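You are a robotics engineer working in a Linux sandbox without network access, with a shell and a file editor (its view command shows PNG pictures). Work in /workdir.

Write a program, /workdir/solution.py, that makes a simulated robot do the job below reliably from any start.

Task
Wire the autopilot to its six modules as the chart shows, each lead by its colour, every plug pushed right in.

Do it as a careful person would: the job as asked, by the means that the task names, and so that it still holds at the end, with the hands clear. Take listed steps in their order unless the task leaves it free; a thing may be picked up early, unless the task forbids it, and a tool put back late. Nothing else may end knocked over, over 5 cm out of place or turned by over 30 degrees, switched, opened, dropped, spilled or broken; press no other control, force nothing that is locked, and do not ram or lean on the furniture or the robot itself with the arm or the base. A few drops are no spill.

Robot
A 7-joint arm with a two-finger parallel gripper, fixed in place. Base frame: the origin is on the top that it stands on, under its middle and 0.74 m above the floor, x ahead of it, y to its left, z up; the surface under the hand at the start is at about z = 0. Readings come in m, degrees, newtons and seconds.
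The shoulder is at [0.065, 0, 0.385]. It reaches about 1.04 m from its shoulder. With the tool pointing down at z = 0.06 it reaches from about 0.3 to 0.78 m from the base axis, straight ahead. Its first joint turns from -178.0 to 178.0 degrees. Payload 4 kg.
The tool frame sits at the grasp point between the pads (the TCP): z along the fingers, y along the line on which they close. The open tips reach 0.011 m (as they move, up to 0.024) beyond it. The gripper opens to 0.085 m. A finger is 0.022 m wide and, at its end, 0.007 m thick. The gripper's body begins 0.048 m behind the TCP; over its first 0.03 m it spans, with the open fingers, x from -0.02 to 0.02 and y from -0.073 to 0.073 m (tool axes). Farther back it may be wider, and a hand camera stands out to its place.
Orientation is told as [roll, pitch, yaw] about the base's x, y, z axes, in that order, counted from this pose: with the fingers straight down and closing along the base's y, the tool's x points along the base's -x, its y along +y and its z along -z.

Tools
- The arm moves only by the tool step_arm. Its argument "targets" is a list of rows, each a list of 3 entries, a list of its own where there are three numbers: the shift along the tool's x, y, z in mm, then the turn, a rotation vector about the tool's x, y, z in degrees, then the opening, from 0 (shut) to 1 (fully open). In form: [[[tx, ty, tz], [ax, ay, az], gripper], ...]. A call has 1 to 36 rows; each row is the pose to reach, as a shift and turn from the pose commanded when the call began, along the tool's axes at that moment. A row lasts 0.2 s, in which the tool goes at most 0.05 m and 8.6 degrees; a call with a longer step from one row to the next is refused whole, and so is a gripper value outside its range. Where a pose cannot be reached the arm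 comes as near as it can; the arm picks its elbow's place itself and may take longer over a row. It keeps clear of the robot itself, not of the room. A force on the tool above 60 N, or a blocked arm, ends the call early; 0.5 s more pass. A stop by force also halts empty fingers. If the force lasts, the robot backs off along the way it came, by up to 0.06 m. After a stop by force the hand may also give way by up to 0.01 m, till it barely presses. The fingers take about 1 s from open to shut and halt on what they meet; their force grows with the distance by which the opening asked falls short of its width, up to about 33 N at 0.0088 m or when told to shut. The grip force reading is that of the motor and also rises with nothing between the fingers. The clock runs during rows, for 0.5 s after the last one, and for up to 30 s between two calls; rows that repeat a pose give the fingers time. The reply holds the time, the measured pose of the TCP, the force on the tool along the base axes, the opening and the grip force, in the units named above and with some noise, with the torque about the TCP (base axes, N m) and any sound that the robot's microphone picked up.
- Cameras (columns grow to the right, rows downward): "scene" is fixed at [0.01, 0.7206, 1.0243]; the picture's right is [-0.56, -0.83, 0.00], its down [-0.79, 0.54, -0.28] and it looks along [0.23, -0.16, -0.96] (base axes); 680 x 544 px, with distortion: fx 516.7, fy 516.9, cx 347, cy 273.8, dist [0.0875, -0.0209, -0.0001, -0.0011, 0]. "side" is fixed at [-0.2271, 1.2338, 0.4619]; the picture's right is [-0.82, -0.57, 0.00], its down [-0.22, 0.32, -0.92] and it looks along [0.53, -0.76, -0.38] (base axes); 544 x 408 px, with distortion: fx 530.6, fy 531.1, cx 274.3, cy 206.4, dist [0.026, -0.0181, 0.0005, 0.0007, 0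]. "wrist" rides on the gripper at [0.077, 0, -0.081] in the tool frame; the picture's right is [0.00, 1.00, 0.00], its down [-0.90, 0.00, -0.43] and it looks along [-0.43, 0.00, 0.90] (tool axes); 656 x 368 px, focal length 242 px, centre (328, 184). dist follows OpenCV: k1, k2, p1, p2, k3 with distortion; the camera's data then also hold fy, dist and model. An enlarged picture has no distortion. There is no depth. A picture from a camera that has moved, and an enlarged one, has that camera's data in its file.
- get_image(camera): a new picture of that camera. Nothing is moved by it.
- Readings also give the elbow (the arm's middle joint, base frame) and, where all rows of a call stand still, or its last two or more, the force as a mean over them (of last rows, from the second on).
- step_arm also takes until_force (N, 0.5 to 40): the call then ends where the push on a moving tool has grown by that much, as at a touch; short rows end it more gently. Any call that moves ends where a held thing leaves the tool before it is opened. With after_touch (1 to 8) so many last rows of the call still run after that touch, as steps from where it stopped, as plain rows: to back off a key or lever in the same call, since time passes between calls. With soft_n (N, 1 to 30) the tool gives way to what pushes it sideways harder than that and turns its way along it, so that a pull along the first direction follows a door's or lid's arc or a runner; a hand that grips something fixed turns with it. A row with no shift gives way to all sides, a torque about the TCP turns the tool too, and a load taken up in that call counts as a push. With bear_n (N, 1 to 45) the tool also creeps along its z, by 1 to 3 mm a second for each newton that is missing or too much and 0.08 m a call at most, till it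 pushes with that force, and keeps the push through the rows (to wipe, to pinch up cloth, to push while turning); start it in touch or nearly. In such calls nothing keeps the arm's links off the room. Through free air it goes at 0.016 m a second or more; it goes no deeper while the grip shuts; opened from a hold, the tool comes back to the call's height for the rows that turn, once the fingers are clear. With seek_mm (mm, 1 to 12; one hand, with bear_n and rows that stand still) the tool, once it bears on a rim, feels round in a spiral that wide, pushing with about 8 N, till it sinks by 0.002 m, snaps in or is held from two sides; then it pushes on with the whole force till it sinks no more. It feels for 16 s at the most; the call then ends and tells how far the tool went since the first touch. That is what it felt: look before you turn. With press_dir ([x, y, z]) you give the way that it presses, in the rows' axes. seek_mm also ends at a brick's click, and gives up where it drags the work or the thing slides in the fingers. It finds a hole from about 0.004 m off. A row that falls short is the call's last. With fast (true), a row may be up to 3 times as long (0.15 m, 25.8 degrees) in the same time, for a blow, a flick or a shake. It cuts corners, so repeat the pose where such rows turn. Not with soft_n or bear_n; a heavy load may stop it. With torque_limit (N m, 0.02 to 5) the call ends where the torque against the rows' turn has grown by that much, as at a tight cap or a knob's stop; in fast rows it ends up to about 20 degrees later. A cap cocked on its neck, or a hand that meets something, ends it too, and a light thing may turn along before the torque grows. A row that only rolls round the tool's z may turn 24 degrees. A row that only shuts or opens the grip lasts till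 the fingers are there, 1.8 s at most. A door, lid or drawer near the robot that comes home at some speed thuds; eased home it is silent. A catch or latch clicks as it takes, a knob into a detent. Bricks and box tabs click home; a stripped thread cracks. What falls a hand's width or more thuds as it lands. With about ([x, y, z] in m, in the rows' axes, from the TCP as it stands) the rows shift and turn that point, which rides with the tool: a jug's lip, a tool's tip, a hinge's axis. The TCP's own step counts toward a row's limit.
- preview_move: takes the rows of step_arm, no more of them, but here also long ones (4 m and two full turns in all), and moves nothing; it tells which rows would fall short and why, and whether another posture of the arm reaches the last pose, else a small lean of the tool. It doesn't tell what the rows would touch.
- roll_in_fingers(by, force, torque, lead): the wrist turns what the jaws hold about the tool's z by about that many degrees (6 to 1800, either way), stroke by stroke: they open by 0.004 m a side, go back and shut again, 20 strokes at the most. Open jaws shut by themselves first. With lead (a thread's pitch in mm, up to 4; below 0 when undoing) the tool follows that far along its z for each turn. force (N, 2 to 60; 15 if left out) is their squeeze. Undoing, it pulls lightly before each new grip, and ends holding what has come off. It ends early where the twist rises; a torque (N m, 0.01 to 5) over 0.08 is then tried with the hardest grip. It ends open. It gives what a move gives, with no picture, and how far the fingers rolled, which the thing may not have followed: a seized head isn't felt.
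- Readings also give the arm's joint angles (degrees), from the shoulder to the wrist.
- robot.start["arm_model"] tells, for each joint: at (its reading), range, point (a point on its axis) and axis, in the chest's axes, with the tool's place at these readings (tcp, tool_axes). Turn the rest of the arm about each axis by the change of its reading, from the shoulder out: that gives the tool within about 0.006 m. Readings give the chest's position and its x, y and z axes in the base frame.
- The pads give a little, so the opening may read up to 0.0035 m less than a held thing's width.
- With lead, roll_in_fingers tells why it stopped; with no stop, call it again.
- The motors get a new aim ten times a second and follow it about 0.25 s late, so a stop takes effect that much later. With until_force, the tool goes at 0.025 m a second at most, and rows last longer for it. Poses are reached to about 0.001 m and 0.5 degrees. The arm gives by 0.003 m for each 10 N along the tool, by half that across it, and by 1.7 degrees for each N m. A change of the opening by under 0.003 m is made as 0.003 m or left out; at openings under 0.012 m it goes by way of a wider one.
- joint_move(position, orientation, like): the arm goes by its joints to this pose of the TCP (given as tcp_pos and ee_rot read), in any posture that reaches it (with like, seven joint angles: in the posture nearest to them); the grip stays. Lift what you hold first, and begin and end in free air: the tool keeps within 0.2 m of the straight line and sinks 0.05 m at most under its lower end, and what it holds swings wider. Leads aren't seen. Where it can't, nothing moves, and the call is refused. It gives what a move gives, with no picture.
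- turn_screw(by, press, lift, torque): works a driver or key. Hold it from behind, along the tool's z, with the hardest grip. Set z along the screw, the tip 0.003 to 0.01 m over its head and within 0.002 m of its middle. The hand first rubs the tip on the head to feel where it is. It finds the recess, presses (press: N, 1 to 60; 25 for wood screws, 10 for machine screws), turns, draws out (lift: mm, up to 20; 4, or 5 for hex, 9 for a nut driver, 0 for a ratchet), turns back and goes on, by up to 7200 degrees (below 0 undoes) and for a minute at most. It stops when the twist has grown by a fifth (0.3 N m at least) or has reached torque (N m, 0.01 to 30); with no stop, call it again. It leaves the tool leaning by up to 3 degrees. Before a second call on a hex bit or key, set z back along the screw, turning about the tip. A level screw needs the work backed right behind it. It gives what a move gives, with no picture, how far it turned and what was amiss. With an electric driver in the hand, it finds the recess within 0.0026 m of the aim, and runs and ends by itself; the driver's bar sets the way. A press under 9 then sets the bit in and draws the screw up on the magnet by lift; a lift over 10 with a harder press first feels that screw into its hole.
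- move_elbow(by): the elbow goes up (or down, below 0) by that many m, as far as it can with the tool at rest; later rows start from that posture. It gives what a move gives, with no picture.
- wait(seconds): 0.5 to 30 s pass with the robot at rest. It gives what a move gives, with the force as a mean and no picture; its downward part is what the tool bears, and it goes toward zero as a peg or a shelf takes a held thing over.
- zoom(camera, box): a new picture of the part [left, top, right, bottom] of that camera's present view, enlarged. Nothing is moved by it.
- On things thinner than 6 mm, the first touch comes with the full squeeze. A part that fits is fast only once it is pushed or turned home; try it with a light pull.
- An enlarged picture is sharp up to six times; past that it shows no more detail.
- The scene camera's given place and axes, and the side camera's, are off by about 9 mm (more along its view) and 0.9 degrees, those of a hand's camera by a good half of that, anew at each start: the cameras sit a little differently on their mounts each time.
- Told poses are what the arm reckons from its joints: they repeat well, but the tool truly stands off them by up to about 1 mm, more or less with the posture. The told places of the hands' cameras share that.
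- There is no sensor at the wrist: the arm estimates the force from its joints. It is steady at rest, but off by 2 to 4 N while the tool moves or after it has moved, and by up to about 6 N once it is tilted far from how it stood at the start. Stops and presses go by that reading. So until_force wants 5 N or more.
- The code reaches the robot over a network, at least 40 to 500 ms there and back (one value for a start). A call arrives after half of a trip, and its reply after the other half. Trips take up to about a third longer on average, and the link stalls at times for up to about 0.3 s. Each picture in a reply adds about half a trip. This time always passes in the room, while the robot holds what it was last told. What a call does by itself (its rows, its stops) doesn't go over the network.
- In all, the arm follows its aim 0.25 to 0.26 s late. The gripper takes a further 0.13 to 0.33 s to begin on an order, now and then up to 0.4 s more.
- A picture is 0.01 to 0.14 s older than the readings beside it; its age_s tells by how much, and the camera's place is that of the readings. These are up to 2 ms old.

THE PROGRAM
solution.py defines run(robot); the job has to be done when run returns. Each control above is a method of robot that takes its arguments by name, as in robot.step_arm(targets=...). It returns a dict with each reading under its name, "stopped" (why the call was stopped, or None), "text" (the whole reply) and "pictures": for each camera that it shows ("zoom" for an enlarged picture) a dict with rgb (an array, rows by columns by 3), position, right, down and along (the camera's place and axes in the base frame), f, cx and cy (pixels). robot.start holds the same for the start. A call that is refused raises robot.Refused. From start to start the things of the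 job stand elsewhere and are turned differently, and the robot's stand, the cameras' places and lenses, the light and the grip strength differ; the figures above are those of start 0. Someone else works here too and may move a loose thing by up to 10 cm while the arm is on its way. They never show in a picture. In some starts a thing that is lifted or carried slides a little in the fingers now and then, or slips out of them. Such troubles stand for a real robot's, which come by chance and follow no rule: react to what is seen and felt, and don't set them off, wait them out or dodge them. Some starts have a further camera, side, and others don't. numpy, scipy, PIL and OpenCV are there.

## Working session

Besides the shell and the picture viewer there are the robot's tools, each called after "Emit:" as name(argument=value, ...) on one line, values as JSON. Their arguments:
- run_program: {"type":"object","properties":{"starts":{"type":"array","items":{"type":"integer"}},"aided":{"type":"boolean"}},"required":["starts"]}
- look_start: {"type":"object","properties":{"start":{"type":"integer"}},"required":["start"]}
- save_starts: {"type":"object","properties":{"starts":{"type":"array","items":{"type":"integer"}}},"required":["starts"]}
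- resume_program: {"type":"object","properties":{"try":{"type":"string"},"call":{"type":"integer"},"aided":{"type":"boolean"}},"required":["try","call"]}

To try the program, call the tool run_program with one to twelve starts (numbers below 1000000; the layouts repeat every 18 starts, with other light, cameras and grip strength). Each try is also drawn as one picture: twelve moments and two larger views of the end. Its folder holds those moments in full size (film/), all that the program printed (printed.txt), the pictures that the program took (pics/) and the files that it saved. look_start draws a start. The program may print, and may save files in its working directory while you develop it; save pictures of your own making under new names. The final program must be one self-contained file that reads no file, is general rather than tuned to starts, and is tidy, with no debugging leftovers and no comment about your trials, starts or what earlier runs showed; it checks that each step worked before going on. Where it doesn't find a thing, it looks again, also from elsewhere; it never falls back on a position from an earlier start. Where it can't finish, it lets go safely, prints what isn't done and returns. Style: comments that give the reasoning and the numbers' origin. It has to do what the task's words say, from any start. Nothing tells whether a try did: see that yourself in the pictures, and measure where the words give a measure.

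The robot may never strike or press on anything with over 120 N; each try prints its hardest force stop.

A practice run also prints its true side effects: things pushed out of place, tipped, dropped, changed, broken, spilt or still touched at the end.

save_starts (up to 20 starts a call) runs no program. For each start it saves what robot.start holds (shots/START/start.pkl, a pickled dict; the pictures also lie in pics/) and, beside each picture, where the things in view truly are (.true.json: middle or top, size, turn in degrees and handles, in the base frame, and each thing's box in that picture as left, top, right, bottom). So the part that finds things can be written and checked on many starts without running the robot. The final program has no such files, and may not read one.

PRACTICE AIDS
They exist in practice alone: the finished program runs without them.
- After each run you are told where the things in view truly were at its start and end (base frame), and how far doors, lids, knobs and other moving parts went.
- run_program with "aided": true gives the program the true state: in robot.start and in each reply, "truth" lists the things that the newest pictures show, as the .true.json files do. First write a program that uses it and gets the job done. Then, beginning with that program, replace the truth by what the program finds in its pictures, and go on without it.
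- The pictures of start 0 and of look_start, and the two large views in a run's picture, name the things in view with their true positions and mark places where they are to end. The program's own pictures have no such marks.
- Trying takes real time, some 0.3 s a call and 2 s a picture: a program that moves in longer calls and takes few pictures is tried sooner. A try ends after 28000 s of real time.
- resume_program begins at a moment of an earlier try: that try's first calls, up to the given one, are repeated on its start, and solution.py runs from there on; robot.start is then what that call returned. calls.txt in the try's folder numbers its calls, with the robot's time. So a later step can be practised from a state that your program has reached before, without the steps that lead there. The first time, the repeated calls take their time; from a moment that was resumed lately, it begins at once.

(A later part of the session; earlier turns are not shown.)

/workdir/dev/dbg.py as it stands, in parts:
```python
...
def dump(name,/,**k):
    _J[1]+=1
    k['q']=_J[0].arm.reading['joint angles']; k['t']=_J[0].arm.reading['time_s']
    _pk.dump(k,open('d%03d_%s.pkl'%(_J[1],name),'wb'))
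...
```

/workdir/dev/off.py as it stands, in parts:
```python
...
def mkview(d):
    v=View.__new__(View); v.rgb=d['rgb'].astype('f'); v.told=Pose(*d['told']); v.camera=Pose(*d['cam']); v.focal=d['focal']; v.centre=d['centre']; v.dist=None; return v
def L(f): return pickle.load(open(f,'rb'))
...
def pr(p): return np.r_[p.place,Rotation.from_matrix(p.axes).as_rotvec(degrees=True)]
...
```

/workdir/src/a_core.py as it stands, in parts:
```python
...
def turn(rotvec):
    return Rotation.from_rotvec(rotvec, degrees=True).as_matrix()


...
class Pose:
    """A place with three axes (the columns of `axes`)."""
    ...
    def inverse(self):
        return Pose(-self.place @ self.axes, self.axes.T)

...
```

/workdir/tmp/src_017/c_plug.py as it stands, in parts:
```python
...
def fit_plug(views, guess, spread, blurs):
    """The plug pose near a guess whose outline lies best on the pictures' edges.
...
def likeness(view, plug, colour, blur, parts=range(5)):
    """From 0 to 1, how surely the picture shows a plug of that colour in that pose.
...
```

View /workdir/tmp/m.png

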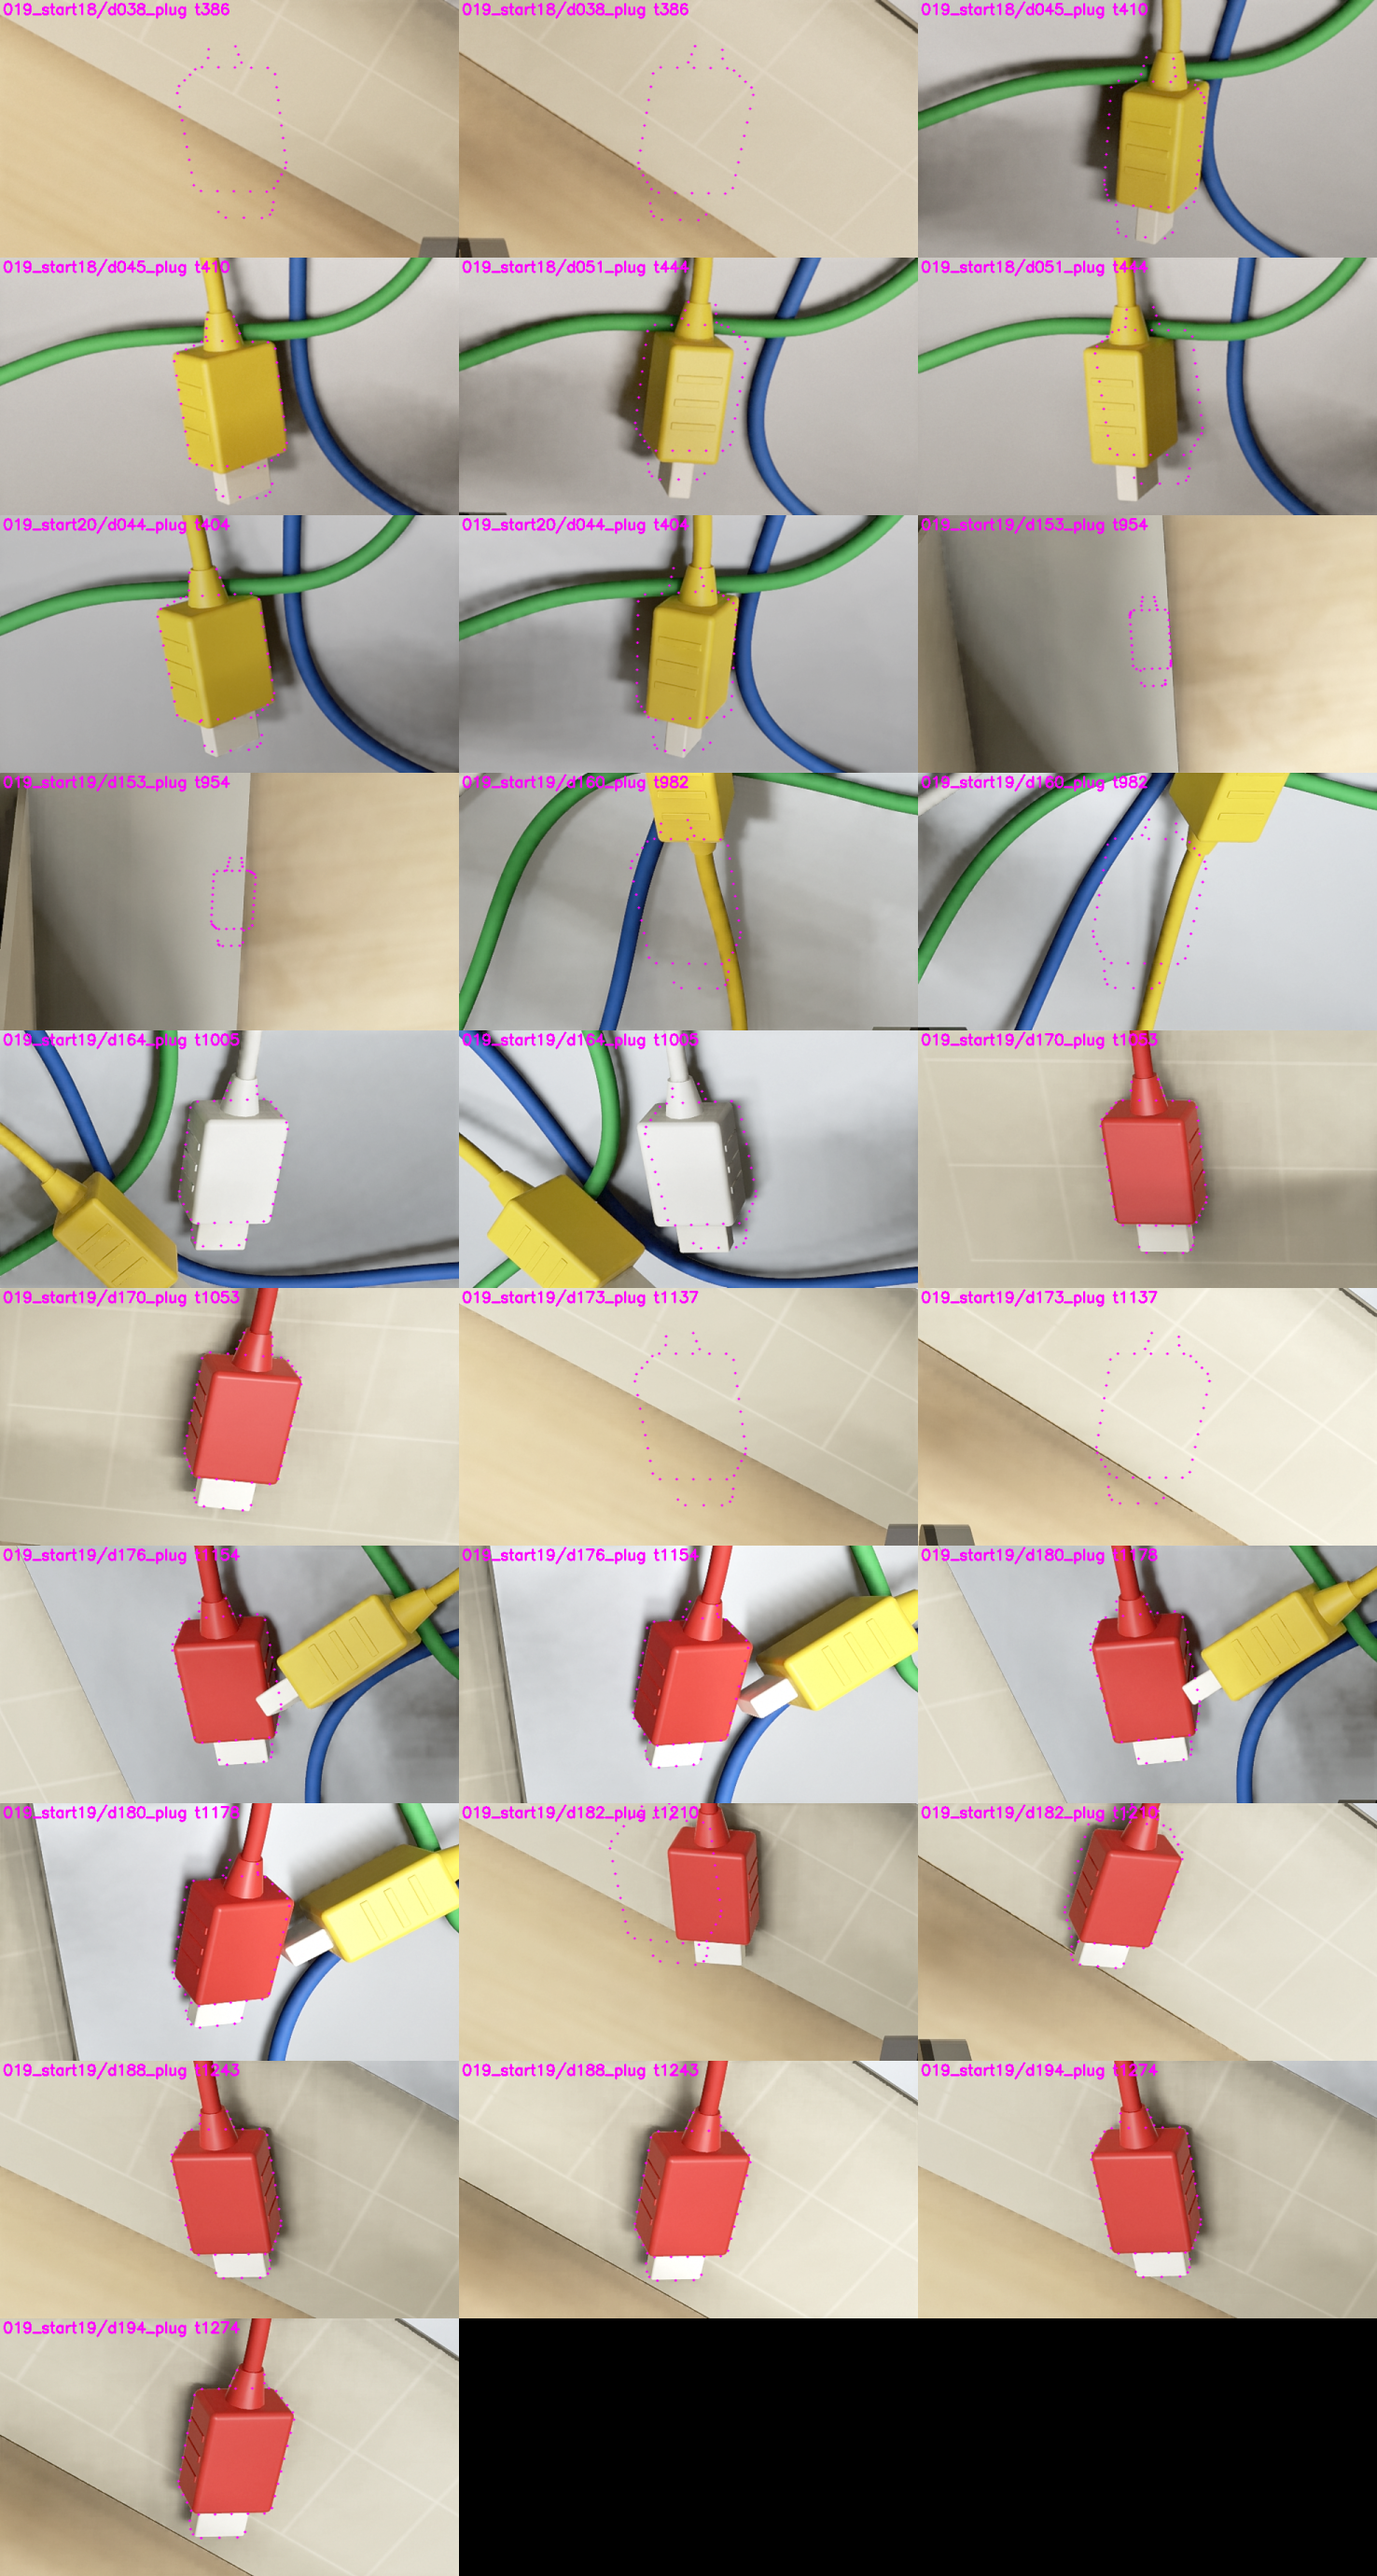

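```bash
cd /workdir && awk '$1>1190 && $1<1620' runs/019_start19/log.txt | grep -v "spot\|coarse" | cut -c1-170; awk '$1>1240 && $1<1256' runs/019_start19/moves.txt | cut -c1-230
```

```text
1210.1    likeness [0.25, 0.41]
1210.1 plug red [-129.8   -7.4   -4.9   13.6   -0.9 -150.9]
1217.6 grip 0.00 lean 10.01 [  6.    0.1 -20.6  -0.1  -0.2  -0.1] [ 0.1 -0.1 -0.3]
1217.6 TROUBLE MODEM the fingers did not close on the plug's sides
1242.8    likeness [0.68, 0.70]
1242.8 plug red [-129.3  -17.6  -15.2    7.5    4.5 -149. ]
1248.8 TROUBLE MODEM there is no room for the fingers beside the plug
1274.2    likeness [0.69, 0.71]
1274.2 plug red [-129.2  -17.7  -15.4    7.3    4.8 -149.2]
1281.7 grip 14.00 lean 6.42 [  4.6   0.1 -20.3  -0.2  -0.2  -0.1] [0.4 1.4 0.2]
1288.1 held w 14.00 [  4.6   0.  -20.3  -0.2  -0.2   0. ] -> [  4.6   0.  -20.3   1.3  -0.2   0. ] 0.58
1288.1    shifts MODEM {MODEM:[ 0.5 -0. ]}
1299.4 push MODEM True True [ 6.4 -0.3 -0.3] [ 3.7  0.4 -1.7] 14.00
1325.1    likeness [0.71, 0.65]
1325.1 plug purple [-117.   267.5  -16.9    0.5   -0.1 -179.6]
1332.5 grip 14.00 lean 0.32 [  4.8  -0.1 -20.6   0.1  -0.2   0.1] [-0.2  0.7 -0.1]
1346.6 held w 14.00 [  4.8  -0.  -20.6   0.1  -0.2   0. ] -> [  3.8  -0.  -20.6   1.6  -3.2   0. ] 0.53
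1346.6    shifts MOTOR {MOTOR:[ 0.1 -0.4]}
1360.5 push MOTOR True False [89.8 25.8 59.3] [-0.7  0.1 -1.1] 14.00
1364.1 push MOTOR False False [109.4  25.9  59.4] [-0.8 -0.1 -0.2] 14.00
1391.2 push MOTOR True True [ 6.2 -0.1  0.7] [ 3.1  0.  -2. ] 14.00
1404.7    likeness [0.00, 0.00]
1426.6    likeness [0.51, 0.56]
1426.6 plug purple [-59.6 -10.4  -6.6   6.9  13.4 156.5]
1431.6 TROUBLE ESC there is no room for the fingers beside the plug
1458.0    likeness [0.61, 0.21]
1458.0 plug purple [-59.9 -11.6  -7.9   6.4   4.8 159.6]
1465.8 grip 2.40 lean 0.00 [ 22.   -0.5 -21.    4.3  -3.9  -0.2] [-1.7  0.8  2.3]
1465.8 TROUBLE ESC the plug lies awkwardly, so it is laid elsewhere first
1496.5    likeness [0.00, 0.06]
1518.6    likeness [0.41, 0.30]
1518.6 plug purple [-125.1   19.9  -18.5    4.5    4.5  140.5]
1525.9 grip 10.00 lean 4.86 [  4.3   0.8 -22.2   0.2   0.    0.2] [1.1 0.2 2.6]
1525.9 TROUBLE ESC the fingers did not close on the plug's sides
1552.6    likeness [0.38, 0.30]
1552.6 plug purple [-123.5   20.7  -16.7    2.4   -0.2  140.7]
1558.5 TROUBLE ESC there is no room for the fingers beside the plug
1584.8    likeness [0.40, 0.30]
1584.8 plug purple [-124.6   20.7  -18.5    3.5    5.2  138.7]
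1592.8 grip 10.00 lean 4.83 [  5.2   0.7 -22.1   0.2  -0.1   0.1] [0.8 0.4 2.4]
1592.8 TROUBLE ESC the fingers did not close on the plug's sides
1618.9    likeness [0.40, 0.29]
1618.9 plug purple [-124.8   20.7  -18.8    4.1    5.1  137.6]
1241.0  8.1s 22 rows miss [-0.1 -0.4 -0.1] at [394.6 130.9  85.5] h 165.8 t 0.3 F [-1.2 -0.1 -0.8] w 22.0 q [ 28  42   9 124 -23  16 -13]   stops so far: 2, the hardest at 69 N
1242.8  1.8s  3 rows miss [-0.8  0.2 -0.3] at [421.1 238.   85.3] h 165.9 t 0.2 F [-0.6  0.3 -0.9] w 22.0 q [ 43  46  15 110 -24  28 -26]   stops so far: 2, the hardest at 69 N
1246.6  3.8s  5 rows miss [-0.1  0.8 -0.4] at [439.3 178.   55.6] h 165.9 t 0.2 F [-0.7  0.6 -0.3] w 14.0 q [ 32  49  11 112 -24  21 -17]   stops so far: 2, the hardest at 69 N
1248.8  2.2s  5 rows miss [0.4 0.9 4.4] at [439.8 178.1  41.4] h 165.9 t 0.2 F [-0.5  0.5  1.3] w 14.0 q [ 32  51  10 112 -24  19 -17]  stopped in row 5: the force on the tool changed by as much as was asked; the commanded pose no
1250.2  1.4s  1 rows miss [ 0.4  0.9 -0.1] at [439.8 178.1  41.3] h 165.9 t 0.2 F [-0.3  0.5  0.5] w 22.0 q [ 32  51  10 112 -24  19 -16]   stops so far: 2, the hardest at 69 N
1251.8  1.6s  4 rows miss [-0.4 -0.1 -0.3] at [439.5 177.9  86. ] h 165.9 t 0.2 F [-1.4  1.5 -0.8] w 22.0 q [ 34  45  13 112 -22  25 -18]   stops so far: 2, the hardest at 69 N
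```

```bash
cd /workdir && grep -v "spot\|coarse\|likeness\|shifts\|no loose" runs/019_start18/log.txt | awk '$1>95 && $1<1900' | cut -c1-190 | head -90
```

```text
 108.5 push CAM True True [ 7.1 -0.1  0.8] [ 1.4 -0.4 -0.5] 14.10
 137.0 plug blue [-136.1  -45.   -15.9    7.3    3.3 -137.8]
 143.6 grip 14.10 lean 6.17 [  4.5  -0.  -20.   -0.    0.3  -0.1] [ 0.2 -1.5  0.1]
 147.0 held w 14.10 [  4.5  -0.  -20.   -0.    0.3   0. ] -> [  4.   -0.  -20.   -0.    3.3  -0. ] 0.72
 156.2 push CAMERA True True [7.1 0.6 0.6] [ 3.9 -0.   0.3] 14.10
 171.1 plug green [ 116.8 -319.7  -16.6   -0.1    0.1    0.4]
 177.8 grip 14.10 lean 0.14 [  5.1  -0.4 -20.3   0.    0.   -0. ] [-1.3 -3.   1.9]
 190.3 held w 14.10 [  5.1  -0.  -20.3   0.    0.    0. ] -> [  5.1  -0.  -20.3   0.    0.   -0. ] 0.44
 203.7 push I2C True False [90.5 23.8 60. ] [-2.2 -1.   0.1] 14.10
 207.2 push I2C False False [110.6  23.6  59.7] [-2.5 -1.8  0.5] 14.10
 235.7 push I2C True True [ 7.3 -0.3  0.1] [ 3.1  1.7 -1.3] 14.10
 272.9 plug green [-146.4   40.3  -16.2   -9.7   -3.1  161. ]
 279.7 grip 14.10 lean 7.17 [  4.3  -0.  -19.8  -0.   -0.1   0.3] [-0.5 -1.   1.6]
 283.7 held w 14.10 [  4.3  -0.  -19.8  -0.   -0.1   0. ] -> [  3.8  -0.  -19.8   1.5  -0.1   0. ] 0.53
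 292.6 push RANGE True True [5.1 0.1 1.3] [ 4.1  0.5 -1.3] 14.10
 312.0 plug yellow [ 116.2 -215.2  -17.    -0.    -0.3   -0.2]
 318.8 grip 14.10 lean 0.32 [  5.1   0.8 -21.1   0.2  -0.    0. ] [-0.3 -1.6  2.5]
 329.7 held w 14.10 [  5.1   0.  -21.1   0.2  -0.    0. ] -> [  5.6  -0.  -21.1   0.2   3.    0. ] 0.54
 343.2 push RC IN True False [ 90.3 -23.7  58.8] [-1.9 -1.1  0.3] 14.10
 346.7 push RC IN False False [110.4 -24.2  58.9] [-2.6 -0.5  0.3] 14.10
 375.9 push RC IN True True [ 7.2 -0.3  0.4] [ 1.9  1.  -0.6] 14.10
 410.1 plug yellow [ -45.4    6.4   -7.    -7.   -16.2 -161.5]
 416.6 grip 9.90 lean 12.32 [  5.2   0.4 -23.2   0.1  -0.    0. ] [-2.1  0.9  5.3]
 416.6 TROUBLE RECEIVER the fingers did not close on the plug's sides
 579.6 plug yellow [ -47.5    9.4   -7.3  -19.4    4.1 -159.8]
 586.5 grip 9.90 lean 0.00 [ 22.5   0.1 -19.5  -5.2 -13.   -0.2] [ 0.  -0.7  3.8]
 586.5 TROUBLE RECEIVER the fingers did not close on the cable
 650.9 plug white [ 115.9 -267.1  -16.7   -0.1    0.     0.1]
 657.7 grip 14.10 lean 0.14 [  4.4  -0.1 -20.5  -0.    0.1  -0.1] [-0.2 -1.6  1.1]
 669.5 held w 14.10 [  4.4  -0.  -20.5  -0.    0.1   0. ] -> [  4.4  -0.  -20.5  -0.    0.1   0. ] 0.46
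 682.9 push GPS port True False [90.7 24.5 59.7] [-2.5 -1.3  1.1] 14.10
 686.4 push GPS port False False [110.8  24.   60.1] [-2.9 -0.2  1. ] 14.10
 716.8 push GPS port True True [ 7.8 -0.1 -0.5] [ 3.9 -1.  -1.5] 14.10
 811.0 plug white [-32.5 -28.5  -8.8  -1.   -0.5 163. ]
 815.4 TROUBLE GPS there is no room for the fingers beside the plug
 855.5 plug white [-34.  -31.7  -9.5   1.   -0.4 163.6]
 862.5 grip 1.50 lean 0.00 [ 22.    0.6 -19.   -0.2  -0.7   0. ] [-0.8 -0.9  2.9]
 862.5 TROUBLE GPS the plug lies awkwardly, so it is laid elsewhere first
 914.9 plug white [-124.9   47.5  -14.3    0.7   24.2  150.9]
 921.6 grip 14.10 lean 17.72 [  5.1   0.4 -22.    0.2   0.2   0. ] [-1.7  0.1  1.4]
 926.7 held w 14.10 [  5.1   0.  -22.    0.2   0.2   0. ] -> [  7.9  -0.  -22.    0.2   0.2   0. ] 0.42
 941.1 push GPS True False [ 6.4  0.1 -1.8] [ 7.3 -1.4 -4. ] 14.10
 944.1 push GPS False False [ 6.3  0.  -2. ] [-4.3  0.6  1.3] 14.10
 970.7 plug red [-117.2  319.5  -16.9    0.2    1.   179.4]
 978.7 grip 1.50 lean 20.50 [ 22.4  -0.2 -22.7  20.8  -3.6   0.1] [ 1.6 -2.1  4. ]
 995.1 TROUBLE TELEM the plug lies awkwardly, so it is laid elsewhere first
1012.6 plug red [-119.2  -19.2  -16.     8.5    3.6 -148.6]
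1019.4 grip 14.10 lean 6.87 [  4.8   0.5 -20.4  -0.1  -0.2   0. ] [-2.7 -1.7  1.6]
1033.5 held w 14.10 [  4.8   0.  -20.4  -0.1  -0.2   0. ] -> [  6.8  -0.  -20.4  -0.1   2.8  -0. ] 0.51
1046.9 push TELEM True False [ 92.4 -23.9  59.7] [-2.  -1.7  0.6] 14.10
1050.4 push TELEM False False [112.2 -24.4  59.7] [-1.5 -0.2 -0.9] 14.10
1077.9 push TELEM True True [ 7.3 -0.6  0.4] [ 2.8  2.5 -0.3] 14.10
1434.5 plug purple [-117.1  266.6  -16.9   -0.1    0.2  179.9]
1442.9 grip 14.70 lean 10.41 [  4.8   0.5 -21.8  10.6  -1.6  -0.2] [-1.8 -3.6  3.9]
1458.3 held w 14.30 [  4.8   0.  -21.8  10.6  -1.6   0. ] -> [  4.6  -0.  -21.8   6.1  -1.6  -0.1] 0.46
1471.6 push MOTOR True False [89.4 23.8 58.2] [-2.  -1.5  0.6] 14.30
1475.1 push MOTOR False False [109.3  24.3  58.2] [-2.2 -1.5 -0.9] 14.30
1509.2 push MOTOR True True [ 7.8 -0.4  1.8] [ 3.2 -0.2 -1.8] 14.10
1546.5 plug purple [ -51.4  -33.8   -7.7   20.8  -14.4 -177.3]
1553.4 grip 14.10 lean 16.23 [  6.    2.  -25.2   0.1  -0.1   0. ] [-2.6 -0.1 10.3]
1558.7 held w 14.10 [  6.    0.  -25.2   0.1  -0.1   0. ] -> [  4.7   0.  -25.2  -5.9  -3.1  -0. ] 0.57
1567.4 push ESC True True [ 6.8  1.5 -0. ] [ 5.4 -1.2  0.2] 14.10
1574.2 inspect {TELEM:[0.33, 0.47], RC IN:[1.59, 0.40], CAM:[0.31, 0.47], I2C:[0.36, 0.34], GPS port:[1.92, 0.43], MOTOR:[1.43, 0.39]}
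1574.2 inspect {GPS:[-2.18, 0.53], RANGE:[-2.55, 0.33]}
1574.2 inspect {ESC:[1.77, 0.48], CAMERA:[0.48, 0.48]}
```

```bash
cd /workdir && awk '$1>926 && $1<952' runs/019_start18/moves.txt | cut -c1-330; grep -v "spot\|coarse\|likeness\|shifts\|no loose" runs/019_start18/log.txt | awk '$1>1575' | cut -c1-190 | head -40; grep -i "latch\|click\|moved\|went\|slid" runs/019_start18/*.txt | grep -v "^runs/019_start18/\(moves\|log\)" | head; ls runs/019_start18 | grep -v pkl
```

```text
 926.7  5.1s 21 rows miss [ 0.2 -0.2 -1. ] at [325.2 572.1  73.7] h 92.3 t 0.0 F [-2.4 -2.1  0.1] w 14.1 q [  64   64   -2   62    2   54 -154]  
 928.8  2.1s  4 rows miss [ 0.6  0.3 -0.4] at [325.  599.7  57.3] h 92.3 t 0.1 F [-1.2 -1.8 -0.7] w 14.1 q [  65   69   -2   54    2   57 -155]  
 929.9  1.1s  2 rows miss [-0.2  0.4 -1. ] at [324.2 601.5  51.3] h 92.2 t 0.7 F [-1.1 -1.7  1.9] w 14.1 q [  66   69   -2   55    2   55 -155]  
 940.3 10.4s  3 rows miss [-0.4 12.7  1.7] at [323.9 613.8  53.8] h 91.5 t 7.4 F [ -1.2 -11.4   1. ] w 14.1 q [  68   78    1   32    1   76 -157]  stopped in row 3: it sank and bears again, or is held from two sides; the commanded pose is now the measured one the tool went since the first touch: [-0.0012, 0.0069, 0.0027] stoppe
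 941.1  0.8s  1 rows miss [-0.3  5.1 -0.2] at [323.8 613.5  53.6] h 91.5 t 6.6 F [ 1.1  7.3 -4. ] w 14.1 q [  68   77    1   35    1   74 -157]  
 944.1  3.0s 17 rows miss [  0.8 -19.6   0.2] at [323.9 613.9  53.8] h 91.4 t 7.7 F [-0.4 -4.3  1.3] w 14.1 q [  68   78    1   32    1   77 -157]  stopped in row 11: the force on the tool changed by as much as was asked; the commanded pose now lies on the row's line, as far along as the tool got stopped in row 11: the force on 
 945.6  1.5s  7 rows miss [-0.4 10.  -0.3] at [323.9 613.6  53.5] h 91.4 t 7.0 F [-0.3 -2.7  1.5] w 14.1 q [  68   78    1   34    1   75 -157]  stopped in row 4: the force on the tool changed by as much as was asked; the commanded pose now lies on the row's line, as far along as the tool got stopped in row 4: the force on the t
 946.4  0.8s  1 rows miss [-0.1 -0.2 -0.2] at [323.8 613.7  53.6] h 91.4 t 7.3 F [-0.3 -2.3  1.1] w 14.1 q [  68   78    1   33    1   76 -157]  
 948.2  1.8s  1 rows miss [ 0.1  0.  -0.2] at [323.9 613.8  53.5] h 91.3 t 7.7 F [ 0.1 -1.9  0.9] w 22.0 q [  68   78    1   32    1   77 -157]  
 949.7  1.5s  4 rows miss [-0.2 -0.2 -0.2] at [324.3 619.6  97.9] h 91.4 t 7.7 F [-0.7 -2.4 -0.5] w 22.0 q [  68   76    2   28    1   83 -156]  
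1938.7 plug red [-53.2 -63.7  -8.8  13.9  14.1 -93.1]
1946.0 grip 14.30 lean 17.65 [  5.4  -0.4 -20.8  -0.1   0.1  -0. ] [-1.8 -1.9  3.5]
1954.2 held w 14.10 [  5.4  -0.  -20.8  -0.1   0.1   0. ] -> [  4.9  -0.  -20.8   2.9   0.1  -0. ] 0.51
1973.7 push MODEM True False [ 1.8  0.2 -1. ] [0.2 1.1 0.9] 14.10
1976.5 push MODEM False False [ 6.6 -0.4 -1.5] [ 0.9  0.8 -0.1] 14.10
1992.9 push MODEM True False [ 9.2 -0.5 -1.9] [ 5.6 -0.3 -2.9] 14.10
1996.1 push MODEM False False [10.3 -0.6 -2.7] [-2.5  0.9  1.4] 14.10
2010.1 inspect {TELEM:[0.97, 0.38], RC IN:[1.42, 0.35], CAM:[0.40, 0.43], I2C:[0.51, 0.37], GPS port:[1.65, 0.40], MOTOR:[1.25, 0.40]}
2010.1 inspect {GPS:[-2.15, 0.52], MODEM:[1.91, 0.32], RANGE:[3.04, 0.30]}
2010.1 inspect {ESC:[1.76, 0.46], CAMERA:[1.75, 0.00]}
2022.0 plug white [ 45.4 105.8   0.1   2.4  -1.1  90.9]
2022.0 doubtful GPS [-1.8 -0.4  0.1] True
2034.1 doubtful CAMERA None False
2303.8 plug yellow [  -4.3   33.4   -8.   -17.3  -14.8 -109.1]
2310.8 grip 9.90 lean 19.41 [  5.5   0.2 -25.8   0.3  -0.6  -0. ] [-2.9 -0.6  8.3]
2310.8 TROUBLE RECEIVER the fingers did not close on the plug's sides
2381.9 plug yellow [ -10.3   35.3   -8.4   17.4   -0.9 -109.4]
2389.8 grip 2.00 lean 0.00 [ 21.4   0.3 -21.4   9.1  11.6   0.1] [-2.6 -1.2  6.8]
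2389.8 TROUBLE RECEIVER the plug lies awkwardly, so it is laid elsewhere first
2416.8 plug yellow [-130.9  -34.8   -2.2    5.8   10.6 -143.6]
2423.6 grip 0.00 lean 9.14 [  5.3   0.  -20.3  -0.   -0.1   0.2] [-2.8 -2.   1.1]
2423.6 TROUBLE RECEIVER the fingers did not close on the plug's sides
2447.2 plug yellow [-133.1  -41.8  -14.4   -6.6   24.4 -147.2]
2454.2 grip 1.10 lean 0.00 [ 22.2  -0.2 -19.2 -18.9   0.2  -0.1] [ 0.4 -1.4  2.1]
2454.2 TROUBLE RECEIVER the plug lies awkwardly, so it is laid elsewhere first
2476.0 plug yellow [-125.   -45.8   -3.1    7.3   10.5 -149.7]
2482.5 grip 0.00 lean 9.43 [  4.6  -0.3 -20.3  -0.    0.1   0. ] [-1.6 -3.2  2.1]
2482.5 TROUBLE RECEIVER the fingers did not close on the plug's sides
2492.3 inspect {TELEM:[0.86, 0.41], RC IN:[1.61, 0.34], CAM:[0.32, 0.42], I2C:[-0.08, 0.35], GPS port:[1.39, 0.39], MOTOR:[1.06, 0.39]}
2492.3 inspect {GPS:[-2.31, 0.50], MODEM:[1.40, 0.07], RANGE:[2.85, 0.36]}
2492.3 inspect {ESC:[1.72, 0.43]}
2504.7 plug white [ 45.6 106.4  -1.3   1.2   0.9  90.7]
2504.7 doubtful GPS [-1.2 -0.6 -1.3] True
2512.5 doubtful MODEM None True
calls.txt
film
film.png
log.txt
moves.txt
pics
printed.txt
solution.py
```

```bash
cd /workdir && cat > tmp/t11.py <<'EOF'
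exec(open('dev/off.py').read())
np.set_printoptions(precision=1)
def log(*a): pass
def upright(p):
    return p if p.axes[2,2]>=0 else Pose(p.place,p.axes*[1,-1,-1])
def tri2(views,guess,colour):
    best=(0,None,None)
    for roll in (0,90,45,-45):
        rough=fit_plug(views,guess*Pose([0,0,0],turn([roll,0,0])),[3,3,4,12,10,8],(1.5,0.8))
        fits=[fit_plug([v],rough,[1.5,1.5,1.5,5,5,5],(0.6,0.3,0.15)) for v in views]
        lk=[likeness(v,f,colour,0.3) for v,f in zip(views,fits)]
        if np.mean(lk)>best[0]: best=(np.mean(lk),lk,fits)
        if min(lk)>0.5: break
    if best[1] is None: return None,[0,0]
    fits=list(zip(views,best[2]))
    W=[]
    for view,fit in fits:
        ray=fit.place-view.camera.place; W.append(np.eye(3)-0.999*np.outer(ray,ray)/(ray@ray))
    place=np.linalg.solve(sum(W),sum(w@f.place for w,(_,f) in zip(W,fits)))
    return upright(Pose(place,Rotation.from_matrix([f.axes for _,f in fits]).mean().as_matrix())),best[1]
out=[]
for f in sorted(glob.glob('runs/019_start*/d*_plug.pkl')):
    d=L(f); vs=[mkview(v) for v in d['views']]; g=Pose(*d['guess']); old=Pose(*d['plug']); t0=time.time()
    p,lk=tri2(vs,g,d['colour'])
    out.append((f,d['t'],d['colour'],None if np.allclose(old.place,g.place) else (old.place,old.axes),p and (p.place,p.axes),lk,time.time()-t0))
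pickle.dump(out,open('tmp/tri.pkl','wb'))
EOF
time python3 tmp/t11.py; cat > tmp/t12.py <<'EOF'
exec(open('dev/off.py').read())
np.set_printoptions(precision=1)
out=L('tmp/tri.pkl'); same=[]; 
for f,t,c,old,p,lk,dt in out:
    if old and p:
        e=pr(Pose(*old).inverse()*Pose(*p))
        if np.linalg.norm(e[:3])<1 and np.linalg.norm(e[3:])<5: same.append([*e,min(lk),dt]); continue
    if old is None and max(lk)<0.1: continue
    print(f[9:-9],int(t),c,np.round(lk,2).tolist(),'old',old and (round(old[0][2]),round(Pose(*old).tilt)),'new',p and (round(p[0][2]),round(Pose(*p).tilt)))
same=np.array(same); np.set_printoptions(precision=2); print(len(same),same.mean(0),same.std(0),np.sort(same[:,6])[:12])
EOF
python3 tmp/t12.py
```

```text
Still running in the background as job /tmp/bash_jobs.1000/10f94c3bc981 (pid 5205).
```

```bash
cd /workdir; cat /tmp/bash_jobs.1000/10f94c3bc981/stdout | tail -80; ls /tmp/bash_jobs.1000/10f94c3bc981/; wc -l src/*.py
```

```text
pid
stderr
stdout
waiter
  309 src/a_core.py
  166 src/b_rig.py
  191 src/c_plug.py
   53 src/d_chart.py
  550 src/e_job.py
 1269 total
```

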